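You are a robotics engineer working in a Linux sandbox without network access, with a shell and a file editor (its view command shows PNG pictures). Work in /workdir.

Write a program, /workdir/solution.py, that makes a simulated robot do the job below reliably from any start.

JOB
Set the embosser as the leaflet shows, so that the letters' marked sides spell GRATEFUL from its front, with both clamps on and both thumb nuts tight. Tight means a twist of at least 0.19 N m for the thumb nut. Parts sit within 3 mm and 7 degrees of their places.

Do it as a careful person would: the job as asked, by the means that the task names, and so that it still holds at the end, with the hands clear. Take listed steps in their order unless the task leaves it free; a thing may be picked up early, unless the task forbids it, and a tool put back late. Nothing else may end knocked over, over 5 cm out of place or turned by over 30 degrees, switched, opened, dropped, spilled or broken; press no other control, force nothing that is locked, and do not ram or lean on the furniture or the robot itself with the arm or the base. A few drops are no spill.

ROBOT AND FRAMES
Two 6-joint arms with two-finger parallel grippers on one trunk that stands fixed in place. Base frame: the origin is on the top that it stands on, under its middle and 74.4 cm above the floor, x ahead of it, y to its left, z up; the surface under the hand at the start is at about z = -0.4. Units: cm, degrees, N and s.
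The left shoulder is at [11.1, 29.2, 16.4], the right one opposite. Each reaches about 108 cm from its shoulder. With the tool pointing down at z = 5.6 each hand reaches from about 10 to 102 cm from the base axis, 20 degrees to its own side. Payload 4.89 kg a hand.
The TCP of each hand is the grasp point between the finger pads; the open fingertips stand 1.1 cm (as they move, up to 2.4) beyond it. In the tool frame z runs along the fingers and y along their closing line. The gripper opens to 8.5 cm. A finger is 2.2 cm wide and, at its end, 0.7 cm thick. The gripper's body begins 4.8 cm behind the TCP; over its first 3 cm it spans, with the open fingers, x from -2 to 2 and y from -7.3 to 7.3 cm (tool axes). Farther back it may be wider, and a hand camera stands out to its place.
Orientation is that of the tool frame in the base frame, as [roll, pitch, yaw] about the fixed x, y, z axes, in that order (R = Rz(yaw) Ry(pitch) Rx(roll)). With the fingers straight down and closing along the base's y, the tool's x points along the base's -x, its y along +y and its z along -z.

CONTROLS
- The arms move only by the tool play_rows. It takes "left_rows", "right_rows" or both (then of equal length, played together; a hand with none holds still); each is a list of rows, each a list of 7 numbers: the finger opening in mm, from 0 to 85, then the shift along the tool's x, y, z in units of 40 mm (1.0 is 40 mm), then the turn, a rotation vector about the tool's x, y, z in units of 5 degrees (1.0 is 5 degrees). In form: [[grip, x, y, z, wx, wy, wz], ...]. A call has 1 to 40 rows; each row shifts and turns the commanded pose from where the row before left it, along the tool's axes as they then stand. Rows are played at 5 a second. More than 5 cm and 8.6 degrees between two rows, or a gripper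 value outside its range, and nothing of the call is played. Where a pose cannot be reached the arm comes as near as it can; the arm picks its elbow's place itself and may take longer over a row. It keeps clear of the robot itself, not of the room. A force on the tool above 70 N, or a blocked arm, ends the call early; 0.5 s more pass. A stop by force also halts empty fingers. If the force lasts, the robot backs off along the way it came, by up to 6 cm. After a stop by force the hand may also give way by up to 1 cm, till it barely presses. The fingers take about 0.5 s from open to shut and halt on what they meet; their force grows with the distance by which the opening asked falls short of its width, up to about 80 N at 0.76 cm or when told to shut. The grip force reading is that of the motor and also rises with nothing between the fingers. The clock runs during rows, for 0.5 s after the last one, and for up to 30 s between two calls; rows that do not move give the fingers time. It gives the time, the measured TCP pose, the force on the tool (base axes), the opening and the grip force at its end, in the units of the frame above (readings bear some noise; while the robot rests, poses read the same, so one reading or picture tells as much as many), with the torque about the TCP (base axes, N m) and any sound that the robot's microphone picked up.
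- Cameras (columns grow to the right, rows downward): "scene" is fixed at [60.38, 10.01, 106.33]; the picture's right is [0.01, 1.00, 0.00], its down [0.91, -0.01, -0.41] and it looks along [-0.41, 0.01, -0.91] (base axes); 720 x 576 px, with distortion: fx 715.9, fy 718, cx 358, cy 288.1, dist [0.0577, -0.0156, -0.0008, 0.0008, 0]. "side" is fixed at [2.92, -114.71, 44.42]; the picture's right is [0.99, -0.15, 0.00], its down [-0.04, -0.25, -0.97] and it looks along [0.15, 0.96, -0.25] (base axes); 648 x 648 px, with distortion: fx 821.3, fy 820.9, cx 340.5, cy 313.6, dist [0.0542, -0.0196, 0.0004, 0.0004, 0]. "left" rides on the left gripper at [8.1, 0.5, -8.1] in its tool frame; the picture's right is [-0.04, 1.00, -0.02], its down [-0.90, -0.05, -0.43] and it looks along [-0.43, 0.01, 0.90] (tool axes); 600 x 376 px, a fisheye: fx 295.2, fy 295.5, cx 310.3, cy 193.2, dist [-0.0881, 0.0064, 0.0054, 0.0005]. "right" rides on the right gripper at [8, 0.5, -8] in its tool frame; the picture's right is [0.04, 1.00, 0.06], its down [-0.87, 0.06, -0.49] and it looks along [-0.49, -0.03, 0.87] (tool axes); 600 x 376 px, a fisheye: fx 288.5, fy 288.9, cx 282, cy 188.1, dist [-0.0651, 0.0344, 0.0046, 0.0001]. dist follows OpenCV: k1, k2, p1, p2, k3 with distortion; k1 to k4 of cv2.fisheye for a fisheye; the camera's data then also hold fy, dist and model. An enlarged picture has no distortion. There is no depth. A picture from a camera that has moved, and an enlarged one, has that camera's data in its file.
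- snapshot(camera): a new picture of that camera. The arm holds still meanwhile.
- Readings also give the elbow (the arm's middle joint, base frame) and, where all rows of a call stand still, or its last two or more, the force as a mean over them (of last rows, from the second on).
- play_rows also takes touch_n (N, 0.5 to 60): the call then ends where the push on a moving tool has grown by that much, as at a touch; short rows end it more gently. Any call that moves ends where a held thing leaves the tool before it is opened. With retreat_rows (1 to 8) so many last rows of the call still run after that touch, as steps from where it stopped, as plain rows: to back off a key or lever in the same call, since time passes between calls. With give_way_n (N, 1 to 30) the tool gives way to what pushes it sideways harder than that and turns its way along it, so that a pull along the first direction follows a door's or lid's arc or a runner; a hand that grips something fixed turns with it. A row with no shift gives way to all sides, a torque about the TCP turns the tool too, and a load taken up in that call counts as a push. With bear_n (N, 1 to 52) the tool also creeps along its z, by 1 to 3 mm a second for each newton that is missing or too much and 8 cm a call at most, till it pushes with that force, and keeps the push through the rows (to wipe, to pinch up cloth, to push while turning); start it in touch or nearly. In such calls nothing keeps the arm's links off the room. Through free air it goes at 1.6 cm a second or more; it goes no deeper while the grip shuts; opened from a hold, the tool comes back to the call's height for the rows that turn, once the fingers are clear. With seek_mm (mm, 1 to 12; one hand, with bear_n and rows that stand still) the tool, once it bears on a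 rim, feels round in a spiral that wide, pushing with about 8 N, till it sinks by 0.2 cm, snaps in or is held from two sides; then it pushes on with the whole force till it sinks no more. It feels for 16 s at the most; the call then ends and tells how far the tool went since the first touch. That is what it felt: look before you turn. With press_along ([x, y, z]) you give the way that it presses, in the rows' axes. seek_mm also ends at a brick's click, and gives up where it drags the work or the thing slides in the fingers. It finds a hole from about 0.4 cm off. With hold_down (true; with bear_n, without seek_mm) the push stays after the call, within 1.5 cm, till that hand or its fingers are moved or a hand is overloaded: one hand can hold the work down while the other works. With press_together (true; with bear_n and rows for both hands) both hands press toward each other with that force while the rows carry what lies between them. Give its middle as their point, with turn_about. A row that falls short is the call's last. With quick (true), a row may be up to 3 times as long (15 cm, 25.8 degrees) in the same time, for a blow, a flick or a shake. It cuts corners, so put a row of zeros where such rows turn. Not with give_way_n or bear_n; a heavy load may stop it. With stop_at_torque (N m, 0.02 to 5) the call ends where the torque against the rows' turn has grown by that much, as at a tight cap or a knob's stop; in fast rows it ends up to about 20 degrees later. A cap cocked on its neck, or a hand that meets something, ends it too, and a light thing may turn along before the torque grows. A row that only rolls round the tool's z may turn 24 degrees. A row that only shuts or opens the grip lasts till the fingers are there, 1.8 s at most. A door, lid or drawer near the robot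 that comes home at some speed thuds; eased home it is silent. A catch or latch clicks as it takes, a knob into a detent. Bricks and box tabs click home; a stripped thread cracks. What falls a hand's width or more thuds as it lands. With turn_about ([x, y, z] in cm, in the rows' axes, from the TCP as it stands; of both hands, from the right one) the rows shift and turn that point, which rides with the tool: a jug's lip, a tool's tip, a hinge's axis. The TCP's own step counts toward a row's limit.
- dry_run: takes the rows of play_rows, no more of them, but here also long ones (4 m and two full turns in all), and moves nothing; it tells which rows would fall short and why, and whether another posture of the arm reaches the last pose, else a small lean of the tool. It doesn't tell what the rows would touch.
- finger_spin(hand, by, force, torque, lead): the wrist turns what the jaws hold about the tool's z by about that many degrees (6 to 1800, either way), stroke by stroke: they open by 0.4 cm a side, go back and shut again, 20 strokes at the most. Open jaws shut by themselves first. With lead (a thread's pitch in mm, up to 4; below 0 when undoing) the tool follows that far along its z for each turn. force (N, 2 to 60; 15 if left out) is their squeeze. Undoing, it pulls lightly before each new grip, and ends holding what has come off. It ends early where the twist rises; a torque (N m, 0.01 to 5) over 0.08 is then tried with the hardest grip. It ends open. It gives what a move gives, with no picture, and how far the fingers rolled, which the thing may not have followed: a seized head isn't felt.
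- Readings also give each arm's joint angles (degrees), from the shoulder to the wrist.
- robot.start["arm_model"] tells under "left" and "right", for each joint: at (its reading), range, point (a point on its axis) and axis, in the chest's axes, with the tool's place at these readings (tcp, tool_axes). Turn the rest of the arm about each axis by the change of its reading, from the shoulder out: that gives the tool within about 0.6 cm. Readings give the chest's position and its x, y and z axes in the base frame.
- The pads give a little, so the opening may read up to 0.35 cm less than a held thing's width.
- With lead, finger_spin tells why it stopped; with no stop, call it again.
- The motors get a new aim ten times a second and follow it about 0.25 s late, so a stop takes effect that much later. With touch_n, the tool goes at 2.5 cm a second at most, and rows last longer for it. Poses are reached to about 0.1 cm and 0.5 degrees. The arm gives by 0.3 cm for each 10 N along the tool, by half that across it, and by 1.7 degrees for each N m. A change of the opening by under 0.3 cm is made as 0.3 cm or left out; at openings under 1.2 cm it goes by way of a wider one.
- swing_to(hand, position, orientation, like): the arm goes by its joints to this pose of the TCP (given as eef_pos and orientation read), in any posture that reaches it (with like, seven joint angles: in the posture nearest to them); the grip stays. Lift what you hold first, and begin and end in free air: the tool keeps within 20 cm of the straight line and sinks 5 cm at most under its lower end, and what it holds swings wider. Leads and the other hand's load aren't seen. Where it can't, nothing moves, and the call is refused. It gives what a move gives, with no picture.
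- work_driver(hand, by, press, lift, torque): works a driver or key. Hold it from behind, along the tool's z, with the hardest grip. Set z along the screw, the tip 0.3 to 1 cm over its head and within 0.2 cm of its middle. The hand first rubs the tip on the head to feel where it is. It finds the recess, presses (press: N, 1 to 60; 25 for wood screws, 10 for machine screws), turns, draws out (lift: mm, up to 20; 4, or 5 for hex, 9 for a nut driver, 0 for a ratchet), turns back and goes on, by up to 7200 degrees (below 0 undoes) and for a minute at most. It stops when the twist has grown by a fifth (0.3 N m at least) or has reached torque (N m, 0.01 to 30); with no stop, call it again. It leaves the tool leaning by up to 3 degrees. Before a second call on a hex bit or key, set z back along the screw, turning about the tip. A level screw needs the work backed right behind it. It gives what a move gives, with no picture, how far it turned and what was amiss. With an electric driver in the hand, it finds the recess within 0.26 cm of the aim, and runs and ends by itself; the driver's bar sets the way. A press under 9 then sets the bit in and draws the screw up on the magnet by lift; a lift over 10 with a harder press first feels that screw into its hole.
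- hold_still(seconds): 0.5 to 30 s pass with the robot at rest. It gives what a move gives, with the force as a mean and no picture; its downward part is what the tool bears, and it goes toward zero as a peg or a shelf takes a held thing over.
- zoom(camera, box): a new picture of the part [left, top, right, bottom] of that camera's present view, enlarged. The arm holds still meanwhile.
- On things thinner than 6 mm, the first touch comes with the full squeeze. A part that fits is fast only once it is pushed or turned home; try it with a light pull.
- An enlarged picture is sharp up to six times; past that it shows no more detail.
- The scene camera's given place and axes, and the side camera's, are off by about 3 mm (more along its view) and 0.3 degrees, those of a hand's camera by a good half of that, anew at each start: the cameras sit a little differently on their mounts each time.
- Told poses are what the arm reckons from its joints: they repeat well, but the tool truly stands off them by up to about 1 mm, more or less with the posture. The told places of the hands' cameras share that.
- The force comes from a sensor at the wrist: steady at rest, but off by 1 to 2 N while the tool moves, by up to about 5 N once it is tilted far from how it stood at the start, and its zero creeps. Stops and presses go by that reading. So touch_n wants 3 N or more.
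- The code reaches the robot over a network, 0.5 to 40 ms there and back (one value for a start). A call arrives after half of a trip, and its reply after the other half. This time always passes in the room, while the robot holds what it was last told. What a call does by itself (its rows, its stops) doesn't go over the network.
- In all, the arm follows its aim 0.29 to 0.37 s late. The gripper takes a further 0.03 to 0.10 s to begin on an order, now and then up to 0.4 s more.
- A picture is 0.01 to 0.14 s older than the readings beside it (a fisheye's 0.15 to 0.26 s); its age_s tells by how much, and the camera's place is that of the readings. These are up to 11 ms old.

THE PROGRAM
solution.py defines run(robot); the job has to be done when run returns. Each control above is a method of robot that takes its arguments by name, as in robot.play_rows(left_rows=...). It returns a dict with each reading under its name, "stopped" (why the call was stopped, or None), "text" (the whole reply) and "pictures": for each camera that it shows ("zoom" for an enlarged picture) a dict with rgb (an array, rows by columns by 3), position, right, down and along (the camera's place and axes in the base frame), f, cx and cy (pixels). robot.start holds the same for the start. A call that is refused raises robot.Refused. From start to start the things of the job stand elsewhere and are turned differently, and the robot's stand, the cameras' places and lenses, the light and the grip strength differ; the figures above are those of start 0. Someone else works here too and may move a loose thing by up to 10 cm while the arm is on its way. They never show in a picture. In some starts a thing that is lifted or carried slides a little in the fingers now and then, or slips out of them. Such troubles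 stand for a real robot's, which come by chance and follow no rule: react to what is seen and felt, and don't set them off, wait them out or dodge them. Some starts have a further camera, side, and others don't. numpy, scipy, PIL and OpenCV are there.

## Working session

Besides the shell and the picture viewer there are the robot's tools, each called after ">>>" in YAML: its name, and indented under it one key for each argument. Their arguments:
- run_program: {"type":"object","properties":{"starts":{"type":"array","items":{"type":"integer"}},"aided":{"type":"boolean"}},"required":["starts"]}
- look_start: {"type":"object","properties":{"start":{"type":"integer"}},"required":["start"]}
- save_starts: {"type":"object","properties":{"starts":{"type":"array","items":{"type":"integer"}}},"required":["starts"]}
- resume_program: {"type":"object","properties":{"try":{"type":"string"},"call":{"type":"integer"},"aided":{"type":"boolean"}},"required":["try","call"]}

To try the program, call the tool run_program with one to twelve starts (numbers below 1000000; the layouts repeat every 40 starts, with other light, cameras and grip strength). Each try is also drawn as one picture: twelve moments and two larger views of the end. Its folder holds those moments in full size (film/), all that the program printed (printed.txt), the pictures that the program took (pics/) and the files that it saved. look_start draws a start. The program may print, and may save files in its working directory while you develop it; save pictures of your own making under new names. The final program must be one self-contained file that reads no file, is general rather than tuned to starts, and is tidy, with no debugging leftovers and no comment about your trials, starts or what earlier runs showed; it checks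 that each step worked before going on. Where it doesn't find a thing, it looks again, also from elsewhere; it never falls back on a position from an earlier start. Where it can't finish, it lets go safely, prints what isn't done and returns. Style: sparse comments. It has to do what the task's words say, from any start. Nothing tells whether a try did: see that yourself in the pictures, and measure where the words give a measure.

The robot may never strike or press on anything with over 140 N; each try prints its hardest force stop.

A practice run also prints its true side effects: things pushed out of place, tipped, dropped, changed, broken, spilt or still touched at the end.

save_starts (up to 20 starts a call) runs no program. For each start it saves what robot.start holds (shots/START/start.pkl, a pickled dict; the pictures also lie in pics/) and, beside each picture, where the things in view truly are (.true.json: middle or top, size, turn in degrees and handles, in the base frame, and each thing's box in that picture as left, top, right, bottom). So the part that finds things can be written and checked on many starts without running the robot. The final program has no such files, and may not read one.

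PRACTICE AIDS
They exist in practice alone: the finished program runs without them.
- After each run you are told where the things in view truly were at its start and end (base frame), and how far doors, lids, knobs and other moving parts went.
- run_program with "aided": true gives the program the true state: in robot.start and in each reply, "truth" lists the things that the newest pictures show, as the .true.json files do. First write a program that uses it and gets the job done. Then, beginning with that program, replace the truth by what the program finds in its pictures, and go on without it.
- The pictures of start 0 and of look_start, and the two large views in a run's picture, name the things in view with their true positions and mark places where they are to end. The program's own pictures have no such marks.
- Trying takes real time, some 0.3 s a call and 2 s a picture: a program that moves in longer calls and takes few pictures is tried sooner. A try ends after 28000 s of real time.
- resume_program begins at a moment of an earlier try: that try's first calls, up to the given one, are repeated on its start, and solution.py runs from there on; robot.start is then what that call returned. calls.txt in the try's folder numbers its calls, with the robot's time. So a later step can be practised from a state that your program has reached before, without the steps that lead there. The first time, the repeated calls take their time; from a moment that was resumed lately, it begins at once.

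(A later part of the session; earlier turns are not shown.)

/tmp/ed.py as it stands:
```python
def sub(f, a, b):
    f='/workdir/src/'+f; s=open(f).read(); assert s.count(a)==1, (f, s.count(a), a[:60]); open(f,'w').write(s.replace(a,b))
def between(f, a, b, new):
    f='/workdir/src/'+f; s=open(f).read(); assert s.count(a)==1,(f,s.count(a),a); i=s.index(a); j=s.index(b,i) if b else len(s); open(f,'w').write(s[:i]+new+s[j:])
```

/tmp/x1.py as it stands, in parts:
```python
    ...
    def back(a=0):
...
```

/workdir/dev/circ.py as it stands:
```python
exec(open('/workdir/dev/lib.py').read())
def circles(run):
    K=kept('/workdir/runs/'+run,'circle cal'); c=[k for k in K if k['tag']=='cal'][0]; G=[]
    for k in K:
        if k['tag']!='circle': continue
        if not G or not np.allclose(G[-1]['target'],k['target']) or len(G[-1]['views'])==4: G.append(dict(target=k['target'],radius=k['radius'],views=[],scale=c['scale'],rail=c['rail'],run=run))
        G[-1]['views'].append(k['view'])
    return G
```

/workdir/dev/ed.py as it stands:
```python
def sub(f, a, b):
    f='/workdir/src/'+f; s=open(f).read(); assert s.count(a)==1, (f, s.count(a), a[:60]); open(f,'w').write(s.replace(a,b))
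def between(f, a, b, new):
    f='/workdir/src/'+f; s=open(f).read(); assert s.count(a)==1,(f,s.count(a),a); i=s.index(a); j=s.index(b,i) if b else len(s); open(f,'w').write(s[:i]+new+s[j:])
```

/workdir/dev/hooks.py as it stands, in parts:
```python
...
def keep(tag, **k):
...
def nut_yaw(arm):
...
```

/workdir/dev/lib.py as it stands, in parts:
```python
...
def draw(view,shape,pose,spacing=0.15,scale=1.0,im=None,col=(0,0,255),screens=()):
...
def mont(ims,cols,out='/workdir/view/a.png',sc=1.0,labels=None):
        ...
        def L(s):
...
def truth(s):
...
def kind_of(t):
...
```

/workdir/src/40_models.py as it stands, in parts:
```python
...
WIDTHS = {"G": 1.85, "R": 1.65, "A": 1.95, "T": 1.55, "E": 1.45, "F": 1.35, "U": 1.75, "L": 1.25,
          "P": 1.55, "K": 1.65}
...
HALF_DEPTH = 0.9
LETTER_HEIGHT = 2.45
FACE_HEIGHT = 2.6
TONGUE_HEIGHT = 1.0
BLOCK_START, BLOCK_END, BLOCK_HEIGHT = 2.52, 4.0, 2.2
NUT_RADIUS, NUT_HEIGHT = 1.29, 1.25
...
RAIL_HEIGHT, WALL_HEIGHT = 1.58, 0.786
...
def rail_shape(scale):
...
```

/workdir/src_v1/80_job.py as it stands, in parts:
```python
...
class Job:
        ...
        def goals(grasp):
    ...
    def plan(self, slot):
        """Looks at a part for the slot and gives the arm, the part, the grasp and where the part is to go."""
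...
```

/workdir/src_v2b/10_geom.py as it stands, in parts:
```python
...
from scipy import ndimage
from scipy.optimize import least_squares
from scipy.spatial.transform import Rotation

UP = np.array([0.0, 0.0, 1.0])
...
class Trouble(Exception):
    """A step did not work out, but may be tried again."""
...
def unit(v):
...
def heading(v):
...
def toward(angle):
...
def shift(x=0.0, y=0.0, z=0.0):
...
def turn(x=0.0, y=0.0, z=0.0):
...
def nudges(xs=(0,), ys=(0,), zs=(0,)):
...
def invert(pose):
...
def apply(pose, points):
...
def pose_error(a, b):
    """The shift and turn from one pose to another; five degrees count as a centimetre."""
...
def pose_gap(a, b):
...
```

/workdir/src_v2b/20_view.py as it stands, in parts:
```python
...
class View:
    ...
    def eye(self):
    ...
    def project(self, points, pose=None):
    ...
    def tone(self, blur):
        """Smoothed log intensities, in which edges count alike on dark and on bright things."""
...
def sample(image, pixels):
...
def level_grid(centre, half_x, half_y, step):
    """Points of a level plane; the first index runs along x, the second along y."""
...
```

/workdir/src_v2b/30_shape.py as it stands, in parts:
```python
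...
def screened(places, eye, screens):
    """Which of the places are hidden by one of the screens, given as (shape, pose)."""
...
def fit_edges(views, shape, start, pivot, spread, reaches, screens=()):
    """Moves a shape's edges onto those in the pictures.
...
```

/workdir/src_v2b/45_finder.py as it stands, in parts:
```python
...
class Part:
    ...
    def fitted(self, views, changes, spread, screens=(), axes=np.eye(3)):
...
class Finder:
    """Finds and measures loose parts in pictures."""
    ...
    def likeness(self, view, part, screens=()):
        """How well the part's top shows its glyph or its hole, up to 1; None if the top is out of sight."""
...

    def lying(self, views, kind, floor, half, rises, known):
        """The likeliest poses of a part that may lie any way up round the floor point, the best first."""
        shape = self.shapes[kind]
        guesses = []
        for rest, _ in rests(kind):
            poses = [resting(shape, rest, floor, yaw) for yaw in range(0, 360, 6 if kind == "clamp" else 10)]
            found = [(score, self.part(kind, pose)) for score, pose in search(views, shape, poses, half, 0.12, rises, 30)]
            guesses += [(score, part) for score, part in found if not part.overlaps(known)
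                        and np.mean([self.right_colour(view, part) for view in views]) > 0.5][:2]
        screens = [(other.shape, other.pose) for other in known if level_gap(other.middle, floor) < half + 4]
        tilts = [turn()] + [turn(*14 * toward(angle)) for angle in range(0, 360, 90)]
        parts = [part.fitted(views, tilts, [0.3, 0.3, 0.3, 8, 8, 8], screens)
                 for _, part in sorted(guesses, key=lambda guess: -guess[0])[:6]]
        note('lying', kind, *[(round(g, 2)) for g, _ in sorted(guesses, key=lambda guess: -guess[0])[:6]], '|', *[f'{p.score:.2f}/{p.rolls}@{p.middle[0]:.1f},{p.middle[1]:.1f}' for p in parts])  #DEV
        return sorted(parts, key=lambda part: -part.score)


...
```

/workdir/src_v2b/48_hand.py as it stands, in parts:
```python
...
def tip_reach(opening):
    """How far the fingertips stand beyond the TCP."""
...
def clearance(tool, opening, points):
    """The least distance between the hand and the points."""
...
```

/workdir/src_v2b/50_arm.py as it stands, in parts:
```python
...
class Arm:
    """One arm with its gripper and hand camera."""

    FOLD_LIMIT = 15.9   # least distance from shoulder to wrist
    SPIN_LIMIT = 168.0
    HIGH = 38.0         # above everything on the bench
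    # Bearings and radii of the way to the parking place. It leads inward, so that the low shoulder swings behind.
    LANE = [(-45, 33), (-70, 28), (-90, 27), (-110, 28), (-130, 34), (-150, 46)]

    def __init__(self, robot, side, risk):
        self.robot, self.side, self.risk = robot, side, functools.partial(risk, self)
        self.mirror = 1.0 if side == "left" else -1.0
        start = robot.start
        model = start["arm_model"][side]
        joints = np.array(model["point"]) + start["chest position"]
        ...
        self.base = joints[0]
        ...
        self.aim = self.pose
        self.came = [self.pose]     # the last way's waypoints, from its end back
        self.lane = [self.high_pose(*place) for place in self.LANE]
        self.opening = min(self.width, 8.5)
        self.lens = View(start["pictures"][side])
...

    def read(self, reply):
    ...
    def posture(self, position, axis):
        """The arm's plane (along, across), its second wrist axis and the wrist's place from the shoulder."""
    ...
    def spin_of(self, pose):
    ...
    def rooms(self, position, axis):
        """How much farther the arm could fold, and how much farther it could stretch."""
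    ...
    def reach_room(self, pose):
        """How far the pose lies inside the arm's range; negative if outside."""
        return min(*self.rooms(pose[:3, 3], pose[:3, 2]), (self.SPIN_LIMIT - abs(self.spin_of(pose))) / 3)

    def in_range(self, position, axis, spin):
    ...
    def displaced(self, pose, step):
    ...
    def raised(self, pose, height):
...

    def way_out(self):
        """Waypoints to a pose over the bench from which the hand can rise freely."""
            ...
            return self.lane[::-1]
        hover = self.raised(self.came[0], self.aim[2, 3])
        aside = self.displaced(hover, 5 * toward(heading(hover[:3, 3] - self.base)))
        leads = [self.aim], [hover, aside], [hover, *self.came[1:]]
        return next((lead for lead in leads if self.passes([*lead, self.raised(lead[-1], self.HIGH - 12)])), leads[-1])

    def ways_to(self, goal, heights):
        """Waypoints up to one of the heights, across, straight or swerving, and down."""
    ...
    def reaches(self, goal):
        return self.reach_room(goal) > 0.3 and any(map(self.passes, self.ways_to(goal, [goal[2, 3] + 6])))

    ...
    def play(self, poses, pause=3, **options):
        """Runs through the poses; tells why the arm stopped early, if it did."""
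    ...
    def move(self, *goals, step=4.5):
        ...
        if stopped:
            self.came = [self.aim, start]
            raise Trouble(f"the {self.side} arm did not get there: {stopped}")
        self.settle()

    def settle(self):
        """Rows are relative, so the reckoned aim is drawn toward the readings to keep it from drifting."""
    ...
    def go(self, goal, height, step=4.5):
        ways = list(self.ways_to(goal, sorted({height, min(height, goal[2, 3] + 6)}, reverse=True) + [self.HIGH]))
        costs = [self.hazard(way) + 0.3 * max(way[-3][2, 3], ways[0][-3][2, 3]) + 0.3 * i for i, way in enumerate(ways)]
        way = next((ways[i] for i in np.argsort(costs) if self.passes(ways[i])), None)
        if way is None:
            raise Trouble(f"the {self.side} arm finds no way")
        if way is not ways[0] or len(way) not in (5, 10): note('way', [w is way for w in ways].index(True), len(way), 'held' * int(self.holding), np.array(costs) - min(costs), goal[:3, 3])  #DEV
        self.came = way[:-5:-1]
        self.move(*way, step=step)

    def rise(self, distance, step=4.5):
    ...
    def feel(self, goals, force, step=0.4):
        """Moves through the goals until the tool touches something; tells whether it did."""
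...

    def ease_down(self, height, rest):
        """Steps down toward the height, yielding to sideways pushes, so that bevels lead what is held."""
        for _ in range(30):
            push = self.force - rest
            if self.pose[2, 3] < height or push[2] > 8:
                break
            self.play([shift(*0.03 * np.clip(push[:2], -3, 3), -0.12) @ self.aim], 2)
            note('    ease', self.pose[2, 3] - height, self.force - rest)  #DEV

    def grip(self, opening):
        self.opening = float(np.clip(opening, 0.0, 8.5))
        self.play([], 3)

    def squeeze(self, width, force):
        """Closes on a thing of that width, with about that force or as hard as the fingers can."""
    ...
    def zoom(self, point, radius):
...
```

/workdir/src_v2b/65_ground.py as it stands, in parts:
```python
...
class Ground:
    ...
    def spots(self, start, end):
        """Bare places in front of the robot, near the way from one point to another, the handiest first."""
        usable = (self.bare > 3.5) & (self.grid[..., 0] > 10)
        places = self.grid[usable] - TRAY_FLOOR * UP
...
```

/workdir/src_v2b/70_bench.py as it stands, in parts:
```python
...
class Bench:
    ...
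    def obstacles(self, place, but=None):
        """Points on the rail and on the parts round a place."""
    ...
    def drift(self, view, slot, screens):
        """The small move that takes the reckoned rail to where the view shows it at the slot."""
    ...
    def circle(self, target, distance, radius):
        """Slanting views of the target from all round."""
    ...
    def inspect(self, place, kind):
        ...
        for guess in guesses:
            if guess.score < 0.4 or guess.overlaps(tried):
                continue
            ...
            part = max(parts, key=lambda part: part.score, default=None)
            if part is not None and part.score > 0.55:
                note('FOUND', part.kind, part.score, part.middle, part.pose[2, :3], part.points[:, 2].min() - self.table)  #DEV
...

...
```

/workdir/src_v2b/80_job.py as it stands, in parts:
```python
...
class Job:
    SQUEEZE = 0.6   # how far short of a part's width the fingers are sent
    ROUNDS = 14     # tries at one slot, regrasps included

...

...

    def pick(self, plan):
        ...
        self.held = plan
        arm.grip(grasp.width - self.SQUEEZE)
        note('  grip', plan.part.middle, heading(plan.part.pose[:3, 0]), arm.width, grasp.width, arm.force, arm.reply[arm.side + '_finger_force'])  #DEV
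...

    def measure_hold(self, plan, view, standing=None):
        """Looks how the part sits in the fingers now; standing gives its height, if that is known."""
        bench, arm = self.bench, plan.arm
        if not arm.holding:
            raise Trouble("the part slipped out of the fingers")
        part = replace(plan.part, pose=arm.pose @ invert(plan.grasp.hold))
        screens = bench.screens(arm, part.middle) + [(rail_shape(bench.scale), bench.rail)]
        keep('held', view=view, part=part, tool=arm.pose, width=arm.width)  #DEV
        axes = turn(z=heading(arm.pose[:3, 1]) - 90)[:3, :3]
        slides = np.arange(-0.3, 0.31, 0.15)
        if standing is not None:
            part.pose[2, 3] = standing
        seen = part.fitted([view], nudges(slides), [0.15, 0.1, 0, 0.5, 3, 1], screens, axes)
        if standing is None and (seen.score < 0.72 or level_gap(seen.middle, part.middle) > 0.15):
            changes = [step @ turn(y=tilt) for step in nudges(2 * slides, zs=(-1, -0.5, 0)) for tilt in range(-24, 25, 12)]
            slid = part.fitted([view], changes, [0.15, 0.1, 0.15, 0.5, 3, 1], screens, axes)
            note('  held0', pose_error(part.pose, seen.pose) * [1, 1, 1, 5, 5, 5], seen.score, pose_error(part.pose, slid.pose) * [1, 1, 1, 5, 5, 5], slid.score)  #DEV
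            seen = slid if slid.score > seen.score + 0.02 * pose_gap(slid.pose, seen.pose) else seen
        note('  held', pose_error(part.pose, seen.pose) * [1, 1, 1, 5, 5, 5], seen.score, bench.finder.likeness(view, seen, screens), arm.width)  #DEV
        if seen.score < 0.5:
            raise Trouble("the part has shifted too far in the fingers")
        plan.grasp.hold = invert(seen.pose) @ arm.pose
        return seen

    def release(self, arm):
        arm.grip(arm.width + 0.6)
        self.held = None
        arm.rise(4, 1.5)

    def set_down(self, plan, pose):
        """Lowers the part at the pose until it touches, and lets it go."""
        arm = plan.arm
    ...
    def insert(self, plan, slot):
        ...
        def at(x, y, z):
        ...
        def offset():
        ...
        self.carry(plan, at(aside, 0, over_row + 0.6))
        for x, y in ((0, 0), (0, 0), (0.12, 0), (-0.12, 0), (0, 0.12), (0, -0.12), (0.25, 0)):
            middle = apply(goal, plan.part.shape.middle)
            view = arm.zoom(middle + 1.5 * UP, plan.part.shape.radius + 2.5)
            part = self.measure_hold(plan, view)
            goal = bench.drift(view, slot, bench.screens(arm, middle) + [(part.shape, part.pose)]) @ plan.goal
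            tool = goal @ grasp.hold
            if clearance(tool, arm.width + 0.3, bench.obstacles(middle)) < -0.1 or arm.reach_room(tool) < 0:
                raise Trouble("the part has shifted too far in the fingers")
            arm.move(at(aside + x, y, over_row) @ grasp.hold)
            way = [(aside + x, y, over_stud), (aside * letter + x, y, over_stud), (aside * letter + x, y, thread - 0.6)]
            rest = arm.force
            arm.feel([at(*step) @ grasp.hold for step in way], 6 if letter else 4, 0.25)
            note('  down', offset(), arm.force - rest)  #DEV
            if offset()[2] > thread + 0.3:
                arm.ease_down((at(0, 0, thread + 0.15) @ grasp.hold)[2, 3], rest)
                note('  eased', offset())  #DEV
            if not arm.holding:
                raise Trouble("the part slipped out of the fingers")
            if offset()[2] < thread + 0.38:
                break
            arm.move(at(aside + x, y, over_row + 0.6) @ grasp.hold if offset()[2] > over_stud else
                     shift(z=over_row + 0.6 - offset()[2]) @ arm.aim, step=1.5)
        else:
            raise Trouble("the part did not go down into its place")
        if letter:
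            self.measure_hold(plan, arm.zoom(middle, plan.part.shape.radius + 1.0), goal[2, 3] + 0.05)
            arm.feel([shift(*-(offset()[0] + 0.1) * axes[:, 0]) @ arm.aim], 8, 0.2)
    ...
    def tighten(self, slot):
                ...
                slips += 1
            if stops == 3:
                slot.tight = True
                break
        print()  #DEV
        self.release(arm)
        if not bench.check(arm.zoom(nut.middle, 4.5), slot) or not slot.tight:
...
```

View /workdir/view/a.png

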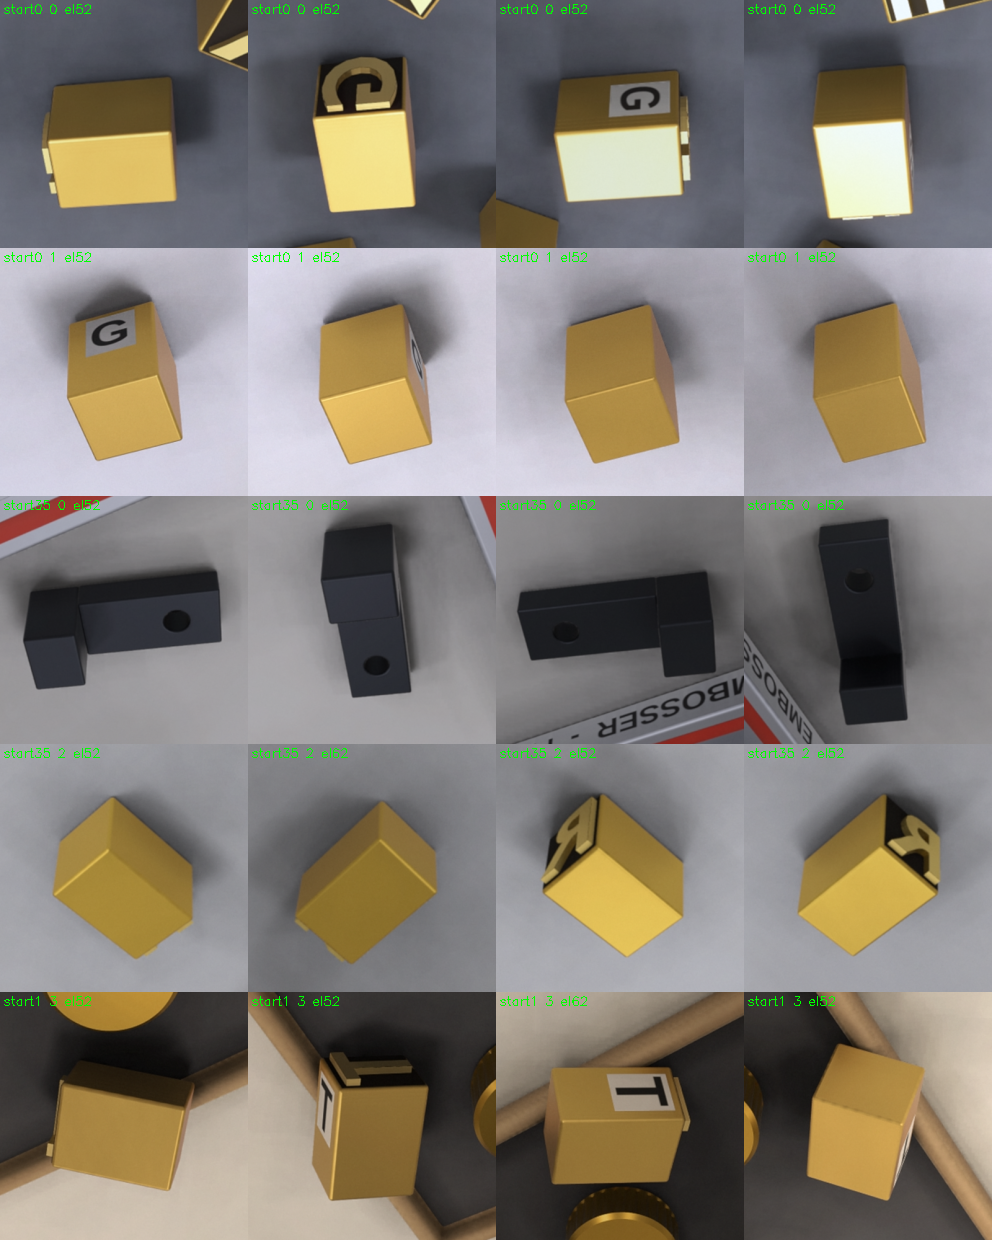

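```bash
cd /workdir; cat > /tmp/e.py <<'E'
exec(open('/workdir/dev/ed.py').read())
sub('10_geom.py',"from scipy.optimize import least_squares\n","")
# lying letters
sub('45_finder.py',"""                 for _, part in sorted(guesses, key=lambda guess: -guess[0])[:6]]
""","""                 for _, part in sorted(guesses, key=lambda guess: -guess[0])[:6]]
        parts = [self.right_way_round(views, part, screens) if kind in WIDTHS else part for part in parts]
""")
sub('45_finder.py',"""    def lying(self, views""",'''    def right_way_round(self, views, part, screens):
        """Of a letter's four poses with the same outline, the one with its face and its label on patterned sides."""
        patch = level_grid([0, 0, 0], 0.45, 0.5, 0.05)
        centre = shift(z=self.scale * (LETTER_HEIGHT - 0.04) / 2)
        marks = shift(z=self.scale * LETTER_HEIGHT), shift(0, -self.scale * HALF_DEPTH, self.scale * LABEL_Z) @ turn(x=90)

        def pattern(mark):
            places = apply(mark, patch)
            spreads = [sample(view.tone(1.0), view.project(places)).std((0, 1)).mean() for view in views
                       if unit(view.eye - mark[:3, 3]) @ mark[:3, 2] > 0.3 and screened(places, view.eye, screens).mean() < 0.2]
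            return min(np.mean(spreads or 0.04), 0.2)

        poses = [part.pose @ centre @ turn(*axis) @ invert(centre) for axis in 180 * np.eye(4, 3)]
        return max((replace(part, pose=pose, score=part.score - 0.15 + sum(pattern(pose @ mark) for mark in marks))
                    for pose in poses), key=lambda option: option.score)

    def lying(self, views''')
sub('40_models.py',"FACE_HEIGHT = 2.6\n","FACE_HEIGHT = 2.6\nLABEL_Z = 1.7\n")
sub('70_bench.py',"guess.score < 0.4 or","guess.score < 0.36 or")
sub('70_bench.py',"part.score > 0.55:","part.score > 0.42:")
# arm
sub('50_arm.py',"""        self.came = [self.pose]     # the last way's waypoints, from its end back
""","""        self.came = [self.pose]     # the last way's waypoints, from its end back
        self.missed = []            # goals that it failed to get to
""")
sub('50_arm.py',"""        return min(*self.rooms(pose[:3, 3], pose[:3, 2]), (self.SPIN_LIMIT - abs(self.spin_of(pose))) / 3)
""","""        bearing = heading(self.posture(pose[:3, 3], pose[:3, 2])[0])
        return min(*self.rooms(pose[:3, 3], pose[:3, 2]), (self.SPIN_LIMIT - abs(self.spin_of(pose))) / 3,
                   self.SWING_LIMIT - abs(bearing))
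""")
sub('50_arm.py',"    SPIN_LIMIT = 168.0\n","    SPIN_LIMIT, SWING_LIMIT = 168.0, 135.0\n")
sub('50_arm.py',"""        return self.reach_room(goal) > 0.3 and any(""","""        if self.reach_room(goal) < 0.3 or sum(pose_gap(goal, other) < 5 for other in self.missed) > 1:
            return False
        return any(""")
sub('50_arm.py',"""            self.came = [self.aim, start]
""","""            self.came = [self.aim, start]
            if "left the tool" not in stopped:
                self.missed.append(goals[-1])
""")
sub('50_arm.py',"""        ways = list(self.ways_to(goal, sorted({height, min(height, goal[2, 3] + 6)}, reverse=True) + [self.HIGH]))
""","""        heights = dict.fromkeys([height, min(height, goal[2, 3] + 6), self.HIGH, self.HIGH - 12])
        ways = list(self.ways_to(goal, heights))
""")
sub('50_arm.py',"""        if way is None:
""","""        if way is None:
            self.missed.append(goal)
            if not self.parked:
                self.move(*self.way_back())
                self.came = self.came[-1:]
""")
sub('50_arm.py','''    def way_out(self):''','''    def way_back(self):
        return [self.raised(self.came[0], self.aim[2, 3]), *self.came[1:]]

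    def way_out(self):''')
sub('50_arm.py',"""        hover = self.raised(self.came[0], self.aim[2, 3])
        aside = self.displaced(hover, 5 * toward(heading(hover[:3, 3] - self.base)))
        leads = [self.aim], [hover, aside], [hover, *self.came[1:]]
""","""        back = self.way_back()
        aside = self.displaced(back[0], 5 * toward(heading(back[0][:3, 3] - self.base)))
        leads = [self.aim], [back[0], aside], back
""")
between('50_arm.py',"    def ease_down","    def grip(",'''    def ease_down(self, height, rest):
        """Steps down toward the height with a light touch, yielding sideways, so that bevels lead what is held."""
        halts = 0
        for _ in range(40):
            push = self.force - rest
            sink = np.clip(0.035 * (3.5 - push[2]), -0.06, 0.11)
            halts = halts + 1 if sink < 0.045 else max(halts - 1, 0)
            if self.pose[2, 3] < height or halts > 5:
                break
            self.play([shift(*0.03 * np.clip(push[:2], -3, 3) * (np.linalg.norm(push) > 1.2), -sink) @ self.aim], 3)
            note('    ease', self.pose[2, 3] - height, self.force - rest)  #DEV
        return self.pose[2, 3] < height

''')
sub('65_ground.py',"self.grid[..., 0] > 10)","self.grid[..., 0] > 14)")
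# job
sub('80_job.py',"""    SQUEEZE = 0.6   # how far short of a part's width the fingers are sent
""","")
sub('80_job.py',"arm.grip(grasp.width - self.SQUEEZE)","arm.squeeze(grasp.width, 40)")
between('80_job.py',"    def measure_hold","    def release",'''    def measure_hold(self, plan, view, standing=None):
        """Looks how the part sits in the fingers now; standing gives its height, if that is known."""
        bench, arm = self.bench, plan.arm
        if not arm.holding:
            raise Trouble("the part slipped out of the fingers")
        part = replace(plan.part, pose=arm.pose @ invert(plan.grasp.hold))
        screens = bench.screens(arm, part.middle) + [(rail_shape(bench.scale), bench.rail)]
        keep('held', view=view, part=part, tool=arm.pose, width=arm.width)  #DEV
        axes = turn(z=heading(arm.pose[:3, 1]) - 90)[:3, :3]
        slides, spread = np.arange(-0.3, 0.31, 0.15), [0.15, 0.1, 0.15 * (standing is None), 0.5, 3, 1]
        if standing is not None:
            part.pose[2, 3] = standing
        seen = part.fitted([view], nudges(slides), spread, screens, axes)
        if standing is None:
            if seen.score < 0.75:
                changes = [step @ turn(y=tilt) for step in nudges(2 * slides, zs=(-1, -0.5, 0)) for tilt in range(-24, 25, 12)]
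                slid = part.fitted([view], changes, spread, screens, axes)
                note('  held0', pose_error(part.pose, seen.pose) * [1, 1, 1, 5, 5, 5], seen.score, pose_error(part.pose, slid.pose) * [1, 1, 1, 5, 5, 5], slid.score)  #DEV
                seen = slid if slid.score > seen.score + 0.02 * pose_gap(slid.pose, seen.pose) else seen
            # One picture tells the distance poorly. Along the line of sight, prefer a slide that is mostly downward.
            pads = apply(arm.pose, [0, 0, tip_reach(arm.width) - 0.6])
            slide, sight = apply(seen.pose @ invert(part.pose), pads) - pads, unit(seen.middle - view.eye)
            weighted = sight / np.square([0.06, 0.06, 0.13])
            seen.pose = shift(*-sight * (slide @ weighted) / (sight @ weighted + 0.3 ** -2)) @ seen.pose
        note('  held', pose_error(part.pose, seen.pose) * [1, 1, 1, 5, 5, 5], seen.score, bench.finder.likeness(view, seen, screens), arm.width)  #DEV
        if seen.score < 0.5:
            raise Trouble("the part has shifted too far in the fingers")
        plan.grasp.hold = invert(seen.pose) @ arm.pose
        return seen

''')
between('80_job.py',"        for x, y in ((0, 0), (0, 0)","        if letter:\n            self.measure_hold",'''        middle = apply(goal, plan.part.shape.middle)
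        for x, y in ((0, 0), (0.13, 0), (-0.13, 0), (0.25, 0), (0, 0.12), (0, -0.12), (-0.25, 0)):
            view = arm.zoom(middle + 1.5 * UP, plan.part.shape.radius + 2.5)
            part = self.measure_hold(plan, view)
            goal = bench.drift(view, slot, bench.screens(arm, middle) + [(part.shape, part.pose)]) @ plan.goal
            tool = goal @ grasp.hold
            if clearance(tool, arm.width + 0.3, bench.obstacles(middle)) < -0.1 or arm.reach_room(tool) < 0:
                raise Trouble("the part has shifted too far in the fingers")
            arm.move(at(aside + x, y, over_row) @ grasp.hold)
            rest = arm.force
            way = [(aside + x, y, -0.6)] if letter else [(aside + x, y, over_stud), (x, y, over_stud)]
            arm.feel([at(*step) @ grasp.hold for step in way], 6 if letter else 4, 0.25)
            note('  down', offset(), arm.force - rest)  #DEV
            if offset()[2] > 0.3:
                arm.ease_down((at(0, 0, thread - 0.3) @ grasp.hold)[2, 3], rest)
                note('  eased', offset())  #DEV
            if not arm.holding:
                raise Trouble("the part slipped out of the fingers")
            if offset()[2] < thread + 0.38:
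                break
            arm.move(at(aside + x, y, over_row + 0.6) @ grasp.hold if offset()[2] > over_stud else
                     shift(z=over_row + 0.6 - offset()[2]) @ arm.aim, step=1.5)
        else:
            raise Trouble("the part did not go down into its place")
''')
sub('50_arm.py',"        return self.pose[2, 3] < height\n","")
sub('80_job.py',"""            if stops == 3:
""","""            if stops == 3:
                ahead = [pose for pose in arc if pose_gap(pose, arc[-1]) < pose_gap(arm.aim, arc[-1]) - 0.3]
                arm.play(ahead[:2], 0, stop_at_torque=0.8)
                print(f"[last {len(ahead[:2])} {bool(arm.reply['stopped'])}{nut_yaw(arm)}]", end='')  #DEV
""")
E
python3 /tmp/e.py; ./build.sh; cat > /tmp/v.py <<'E'
exec(open('/workdir/dev/circ.py').read())
import re
ims=[];L=[]
def note(*a): pass
for run,items in (('029_start0',((0,'G'),(1,'G'),(2,'G'),(4,'G'))),('029_start35',((1,'R'),(2,'R'),(3,'R'))),('029_start16',((0,'G'),)),('029_start1',((0,'G'),(1,'G'),(2,'G'),(3,'T')))):
    G=[g for g in circles(run) if g['radius']<8]; F=Finder(G[0]['scale'])
    for i,kind in items:
        g=G[i]; table=g['rail'][2,3]-RAIL_HEIGHT*g['scale']
        P=F.lying(g['views'],kind,np.array([*g['target'][:2],table+.3]),1.2,np.arange(-.75,.8,.15),[])
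        p=P[0]; print(run,i,[(round(q.score,2),q.rolls) for q in P],np.round(p.pose[2,:3],1))
        v=max(g['views'],key=lambda v:unit(v.eye-p.middle)@(p.pose[:3,2]-.3*p.pose[:3,1]))
        im=draw(v,p.shape,p.pose,0.08); c=v.project(apply(p.pose,F.scale*np.array([0,-.9,1.7]))); cv2.circle(im,(int(c[0]),int(c[1])),8,(0,255,0),2)
        ims.append(im[100:500,100:500]); L.append(f'{run} {i}')
mont(ims,4,labels=L,sc=0.7)
E
time python3 /tmp/v.py
```

```text
1977 solution.py
029_start0 0 [(0.87, 1), (0.87, 1), (np.float64(0.66), 1), (np.float64(0.65), 1), (np.float64(0.57), 2), (np.float64(0.46), 2)] [1. 0. 0.]
029_start0 1 [(np.float64(0.81), 2), (np.float64(0.67), 2), (np.float32(0.59), 1), (np.float32(0.45), 1), (np.float32(0.43), 1), (np.float32(0.34), 1)] [ 0.  0. -1.]
029_start0 2 [(0.88, 1), (0.87, 1), (np.float64(0.61), 1), (np.float64(0.61), 1), (np.float64(0.39), 2), (np.float64(0.37), 2)] [ 1. -0. -0.]
029_start0 4 [(0.9, 1), (0.9, 1), (np.float64(0.62), 1), (np.float64(0.62), 1), (np.float64(0.39), 2), (np.float32(0.39), 0)] [ 1. -0. -0.]
029_start35 1 [(np.float64(0.66), 1), (np.float64(0.65), 1), (np.float32(0.56), 1), (np.float32(0.55), 1), (np.float64(0.42), 2), (np.float64(0.36), 2)] [-0.  1. -0.]
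029_start35 2 [(np.float64(0.59), 1), (np.float64(0.59), 1), (np.float32(0.5), 1), (np.float32(0.49), 1), (np.float64(0.23), 2), (np.float64(0.18), 2)] [ 0.  1. -0.]
029_start35 3 [(np.float64(0.48), 2), (np.float64(0.44), 1), (np.float64(0.43), 1), (np.float64(0.34), 1), (np.float64(0.32), 1), (np.float64(0.25), 2)] [-0.  -0.2 -1. ]
029_start16 0 [(np.float64(0.75), 1), (np.float64(0.71), 1), (np.float64(0.7), 1), (np.float64(0.7), 1), (np.float32(0.39), 0), (np.float32(0.24), 0)] [0. 1. 0.]
029_start1 0 [(0.86, 1), (0.86, 1), (np.float64(0.64), 1), (np.float64(0.63), 1), (np.float32(0.55), 0), (np.float32(0.42), 0)] [ 1.  0. -0.]
029_start1 1 [(np.float64(0.64), 2), (np.float64(0.57), 2), (np.float32(0.41), 1), (np.float32(0.4), 1), (np.float32(0.38), 1), (np.float32(0.36), 1)] [-0.  0. -1.]
029_start1 2 [(np.float32(0.74), 1), (np.float32(0.74), 1), (np.float64(0.73), 1), (np.float64(0.71), 1), (np.float32(0.45), 0), (np.float64(0.35), 2)] [-1.  0.  0.]
029_start1 3 [(0.88, 1), (0.88, 1), (np.float64(0.48), 1), (np.float32(0.47), 1), (np.float64(0.41), 2), (np.float64(0.36), 2)] [ 0.9 -0.3 -0.2]
real	0m38.366s
user	0m37.616s
sys	0m0.406s
```

View /workdir/view/a.png

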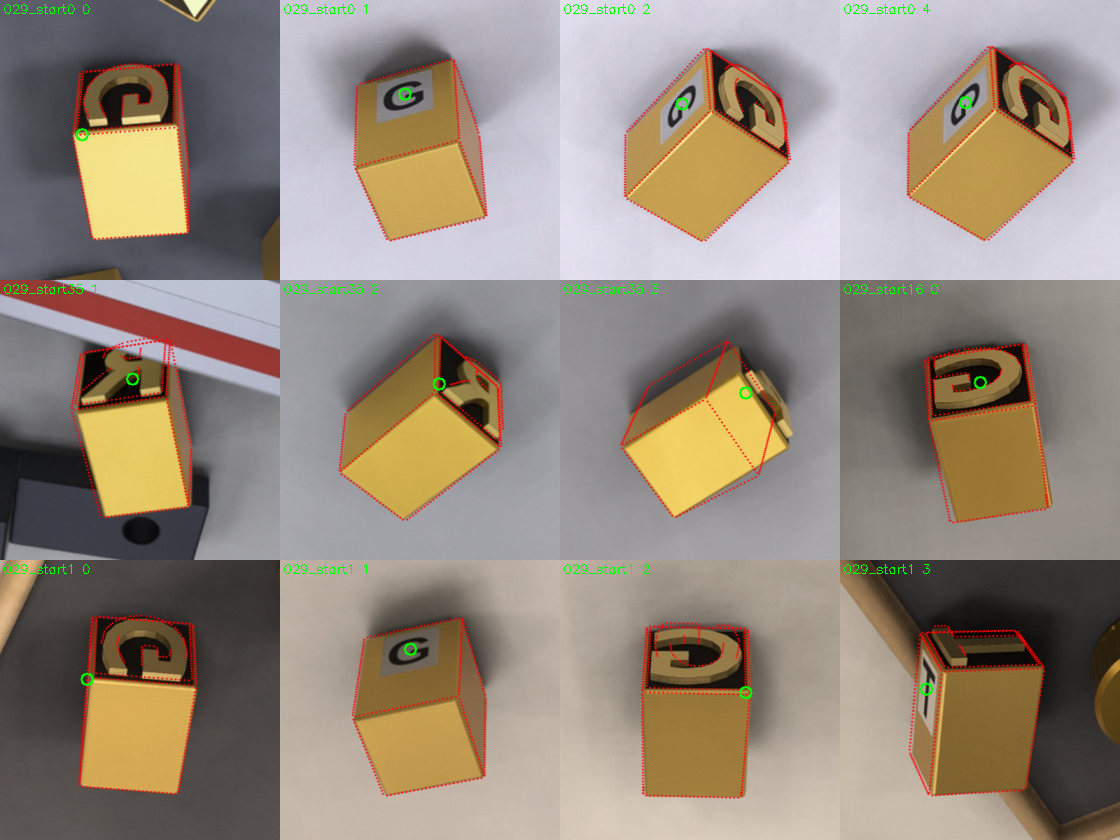

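```bash
cd /workdir; cat > /tmp/e.py <<'E'
exec(open('/workdir/dev/ed.py').read())
between('45_finder.py',"        return max((replace(part, pose=pose, score=part.score - 0.15","    def lying",'''        patterns = [sum(pattern(pose @ mark) for mark in marks) for pose in poses]
        return replace(part, pose=poses[np.argmax(patterns)], score=part.score + np.ptp(patterns) - 0.1)

''')
E
python3 /tmp/e.py; sed -i 's/(round(q.score,2),q.rolls)/(round(float(q.score),2),q.rolls)/; s/print(run,i,/print(run,i,len(g["views"]),/' /tmp/v.py; python3 /tmp/v.py; cat /tmp/drop.py
```

```text
029_start0 0 4 [(0.85, 1), (0.85, 1), (0.65, 1), (0.64, 1), (0.6, 2), (0.49, 2)] [1. 0. 0.]
029_start0 1 4 [(0.84, 2), (0.69, 2), (0.62, 1), (0.46, 1), (0.45, 1), (0.37, 1)] [ 0.  0. -1.]
029_start0 2 4 [(0.83, 1), (0.83, 1), (0.63, 1), (0.62, 1), (0.37, 2), (0.32, 2)] [ 1. -0. -0.]
029_start0 4 4 [(0.86, 1), (0.86, 1), (0.64, 1), (0.63, 1), (0.38, 0), (0.38, 2)] [ 1. -0. -0.]
029_start35 1 4 [(0.59, 1), (0.59, 1), (0.49, 1), (0.49, 1), (0.4, 2), (0.32, 2)] [-0.  1. -0.]
029_start35 2 4 [(0.63, 1), (0.63, 1), (0.51, 1), (0.49, 1), (0.24, 2), (0.19, 2)] [ 0.  1. -0.]
029_start35 3 4 [(0.51, 2), (0.44, 1), (0.43, 1), (0.36, 1), (0.34, 1), (0.27, 2)] [-0.  -0.2 -1. ]
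029_start16 0 4 [(0.78, 1), (0.75, 1), (0.74, 1), (0.73, 1), (0.4, 0), (0.23, 0)] [0. 1. 0.]
029_start1 0 4 [(0.85, 1), (0.85, 1), (0.63, 1), (0.63, 1), (0.57, 0), (0.45, 0)] [ 1. -0. -0.]
029_start1 1 4 [(0.67, 2), (0.6, 2), (0.44, 1), (0.43, 1), (0.41, 1), (0.38, 1)] [-0.  0. -1.]
029_start1 2 4 [(0.73, 1), (0.72, 1), (0.72, 1), (0.71, 1), (0.43, 0), (0.37, 2)] [-0.  1.  0.]
029_start1 3 4 [(0.86, 1), (0.85, 1), (0.49, 1), (0.49, 1), (0.43, 2), (0.39, 2)] [ 0.9 -0.3 -0.2]
DROPS = {(60, 10): {'G': (0.0, 0, 45), 'R': (0.5, 40, 0)}, (38, -44): {'clamp': (0.0, 60, 0), 'G': (1.0, 0, 20)},
         (56, 7): {'clamp': (0.6, 0, 50), 'R': (0.85, 25, 25)}, (49, -7): {'G': (0.0, 35, 0), 'A': (1.0, 20, 0), 'T': (0.0, 0, 60)}}
_carry, _fill = Job.carry, Job.fill
def mode(self):
    p = self.bench.robot.start['pictures']['scene']['position']
    return next((v for k, v in DROPS.items() if level_gap(k, p) < 1.2), None)
def carry(self, plan, pose):
    m = mode(self); arm = plan.arm
    if m and plan.part.kind in m:
        t, rx, ry = m.pop(plan.part.kind)
        arm.rise(6, 2.5)
        here = shift(*t * (pose[:3, 3] - plan.part.pose[:3, 3]) * [1, 1, 0]) @ arm.aim
        arm.move(here, step=2.5)
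        goal = next(g for g in (here @ shift(z=2) @ turn(a * rx, b * ry) @ shift(z=-2) for a in (1, -1, 0) for b in (1, -1, 0)) if arm.passes([g]))
        arm.move(goal)
        o = arm.opening; arm.grip(arm.width + 3); arm.move(shift(z=2) @ here); arm.grip(o)
        raise Trouble('TEST DROP')
    _carry(self, plan, pose)
def fill(self, slot):
    if mode(self) == {} and slot.kind not in [k for k, _ in self.bench.strays] and slot.name != getattr(self, 'last', None): raise Lost('test over')
    self.last = slot.name
    _fill(self, slot)
Job.carry, Job.fill = carry, fill
```

```bash
cd /workdir; cat > /tmp/v.py <<'E'
exec(open('/workdir/dev/circ.py').read())
import collections
R=collections.defaultdict(list)
for s in range(40):
    T=truth(s); c=[t for t in T if kind_of(t)=='clamp']
    if not c: continue
    for t in T:
        if kind_of(t): R[kind_of(t)].append(np.array(t['size'])/c[0]['size'][0]*5.2)
print({k:np.round(np.mean(v,0),2).tolist() for k,v in R.items()})
def note(*a): pass
G=[g for g in circles('029_start35') if g['radius']<8]; F=Finder(G[0]['scale']); ims=[]
for i in (2,3):
    g=G[i]; table=g['rail'][2,3]-RAIL_HEIGHT*g['scale']
    p=[p for p in F.lying(g['views'],'R',np.array([*g['target'][:2],table+.3]),1.2,np.arange(-.75,.8,.15),[]) if p.rolls==1][0]
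    ims+=[draw(v,p.shape,p.pose,0.08)[130:470,130:470] for v in g['views']]
mont(ims,4,sc=.8)
E
python3 /tmp/v.py; grep CAL runs/029_start35/printed.txt
```

```text
{'G': [1.85, 1.8, 2.59], 'R': [1.65, 1.8, 2.59], 'A': [1.95, 1.8, 2.59], 'T': [1.55, 1.8, 2.59], 'E': [1.45, 1.8, 2.59], 'F': [1.35, 1.8, 2.59], 'U': [1.75, 1.8, 2.59], 'L': [1.25, 1.8, 2.59], 'clamp': [5.2, 1.8, 2.2], 'nut': [2.59, 2.59, 1.25], 'P': [1.51, 1.8, 2.63], 'K': [1.63, 1.73, 2.55]}
CAL left 0.963 [0.04, -0.1, -0.12] [-0.0, -0.0, -0.1]
CAL right 0.963 [-0.1, 0.06, 0.05] [-0.0, 0.0, -0.05]
```

View /workdir/view/a.png

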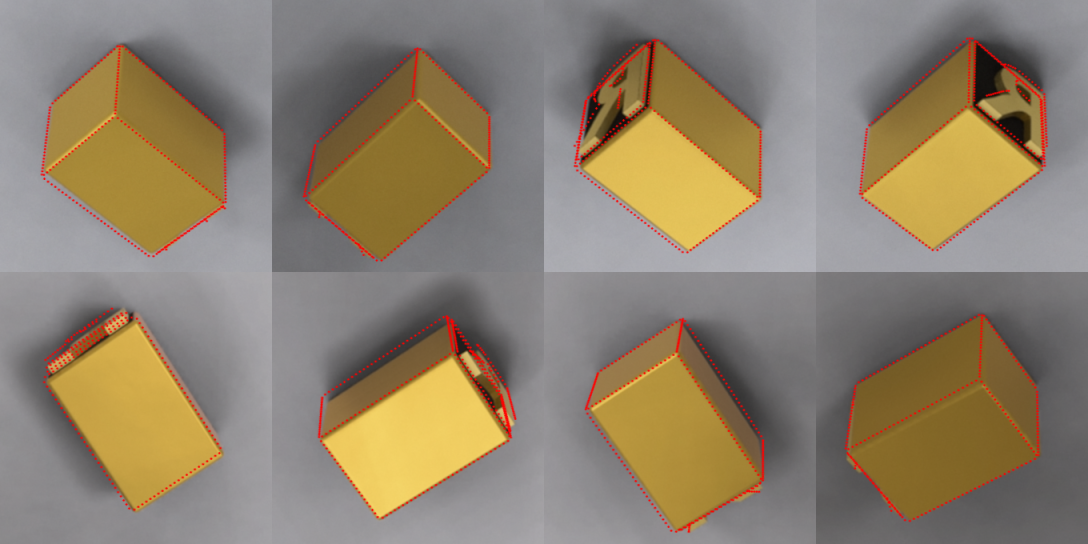

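```bash
cd /workdir; cat > /tmp/e.py <<'E'
exec(open('/workdir/dev/ed.py').read())
sub('45_finder.py',"""        parts = [self.right_way_round(""","""        for part in parts:      # the views disagree a little, so each scores the part on its own
            part.score = np.mean([fit_edges([view], shape, part.pose, view.pose, [0.05, 0.05, 0, 0, 0, 0],
                                            (0.12, 0.08, 0.05), screens)[1] for view in views])
        parts = [self.right_way_round(""")
E
python3 /tmp/e.py; cat > /tmp/v.py <<'E'
exec(open('/workdir/dev/circ.py').read())
def note(*a): pass
for run,items in (('029_start0',((0,'G'),(1,'G'))),('029_start35',((0,'clamp'),(1,'R'),(2,'R'),(3,'R'),(3,'U'))),('029_start16',((0,'G'),)),('029_start1',((1,'G'),(2,'G'),(3,'T')))):
    A=circles(run); G=[g for g in A if g['radius']<8]; F=Finder(G[0]['scale'])
    for i,kind in items:
        g=G[i]; table=g['rail'][2,3]-RAIL_HEIGHT*g['scale']
        P=F.lying(g['views'],kind,np.array([*g['target'][:2],table+.3]),1.2,np.arange(-.75,.8,.15),[])
        p=P[0]; print(run,i,kind,[(round(float(q.score),2),q.rolls) for q in P],np.round(p.pose[2,:3],1))
for run,i,kind in (('029_start16',0,'G'),('029_start16',4,'G'),('029_start35',3,'R'),('029_start35',0,'clamp'),('029_start16',0,'clamp'),('029_start16',0,'nut')):
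    g=[g for g in circles(run) if g['radius']>8][i]; F=Finder(g['scale'])
    P=F.lying(g['views'],kind,g['target']-UP,10,np.arange(-.45,4.2,.15),[])
    print('wide',run,i,kind,[(round(float(q.score),2),q.rolls,*np.round(q.middle).tolist()) for q in P])
E
time python3 /tmp/v.py
```

```text
029_start0 0 G [(0.93, 1), (0.93, 1), (0.69, 1), (0.68, 1), (0.63, 2), (0.51, 2)] [1. 0. 0.]
029_start0 1 G [(0.84, 2), (0.71, 2), (0.65, 1), (0.5, 1), (0.48, 1), (0.39, 1)] [ 0.  0. -1.]
029_start35 0 clamp [(0.56, 0), (0.33, 2), (0.31, 1), (0.3, 1), (0.27, 1)] [ 0. -0.  1.]
029_start35 1 R [(0.6, 1), (0.6, 1), (0.5, 1), (0.5, 1), (0.41, 2), (0.34, 2)] [-0.  1. -0.]
029_start35 2 R [(0.72, 1), (0.72, 1), (0.53, 1), (0.52, 1), (0.24, 2), (0.18, 2)] [ 0.  1. -0.]
029_start35 3 R [(0.55, 2), (0.48, 1), (0.47, 1), (0.44, 1), (0.43, 1), (0.29, 2)] [-0.  -0.2 -1. ]
029_start35 3 U [(0.43, 1), (0.42, 1), (0.4, 2), (0.38, 1), (0.38, 1), (0.31, 2)] [0. 1. 0.]
029_start16 0 G [(0.84, 1), (0.83, 1), (0.82, 1), (0.81, 1), (0.42, 0), (0.27, 0)] [0. 1. 0.]
029_start1 1 G [(0.74, 2), (0.63, 2), (0.46, 1), (0.45, 1), (0.44, 1), (0.41, 1)] [-0.  0. -1.]
029_start1 2 G [(0.8, 1), (0.78, 1), (0.77, 1), (0.77, 1), (0.44, 0), (0.39, 2)] [-0.  1. -0.]
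029_start1 3 T [(0.93, 1), (0.93, 1), (0.51, 1), (0.51, 1), (0.43, 2), (0.4, 2)] [ 0.9 -0.3 -0.2]
wide 029_start16 0 G [(0.65, 1, 39.0, -1.0, 1.0), (0.65, 1, 39.0, -1.0, 1.0), (0.58, 1, 39.0, -1.0, 1.0), (0.57, 1, 39.0, -1.0, 1.0), (0.24, 0, 39.0, -0.0, 1.0), (0.19, 0, 39.0, -1.0, 1.0)]
wide 029_start16 4 G []
wide 029_start35 3 R [(0.72, 0, 19.0, 23.0, 2.0), (0.54, 1, 11.0, 19.0, 1.0), (0.52, 1, 11.0, 19.0, 1.0), (0.47, 1, 11.0, 19.0, 1.0), (0.47, 1, 11.0, 19.0, 1.0), (0.34, 1, 18.0, 18.0, 1.0)]
wide 029_start35 0 clamp [(0.53, 0, 25.0, -2.0, 1.0), (0.34, 1, 25.0, -2.0, 1.0), (0.31, 1, 25.0, -2.0, 1.0), (0.28, 2, 25.0, -1.0, 0.0), (0.25, 0, 26.0, 2.0, 1.0), (0.22, 1, 31.0, 3.0, 3.0)]
wide 029_start16 0 clamp [(0.43, 0, 30.0, 4.0, 2.0), (0.42, 2, 30.0, 4.0, 2.0), (0.37, 0, 30.0, 0.0, 3.0), (0.36, 1, 30.0, 0.0, 3.0), (0.31, 1, 30.0, 4.0, 3.0), (0.31, 1, 31.0, 0.0, 3.0)]
wide 029_start16 0 nut [(0.27, 0, 39.0, -1.0, 1.0), (0.26, 0, 39.0, -1.0, 1.0), (0.17, 1, 39.0, -1.0, 1.0)]
real	1m42.093s
user	1m40.710s
sys	0m0.595s
```

```bash
cd /workdir; cat > /tmp/e.py <<'E'
exec(open('/workdir/dev/ed.py').read())
sub('45_finder.py',"part.score + np.ptp(patterns) - 0.1","part.score * (0.85 + 1.5 * np.ptp(patterns))")
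sub('70_bench.py',"part.score > 0.42:","part.score > 0.45:")
E
python3 /tmp/e.py; cp /tmp/drop.py /tmp/x.py; cat >> /tmp/x.py <<'E'
_stroke = Job.stroke
LAST = {}
def stroke(arm, arc, width, force, twist):
    LAST.update(arm=arm, arc=arc, width=width)
    return _stroke(arm, arc, width, force, twist)
Job.stroke = staticmethod(stroke)
_release = Job.release
def release(self, arm):
    if self.bench.slots[-1].tight and not LAST.get('done'):
        LAST['done'] = True; arc, width = LAST['arc'], LAST['width']
        print('STRIP', nut_yaw(arm), end=' ')
        for i in range(2):
            arm.grip(width + 0.6); arm.settle(); arm.move(arc[0]); z = arm.reply[arm.side + '_ft_torque'][2]; arm.squeeze(width, 55)
            print('| %.0fN' % arm.grip_force, end=' ')
            for p in arc[1:7]:
                arm.play([p], 3); t = arm.reply[arm.side + '_ft_torque'][2] - z
                print('%.2f%s%s' % (t, nut_yaw(arm), ' CRACK' * ('crack' in arm.reply['text'])), end=', ')
        print()
    _release(self, arm)
Job.release = release
E
./build.sh /tmp/x.py
```

```text
2023 solution.py
```

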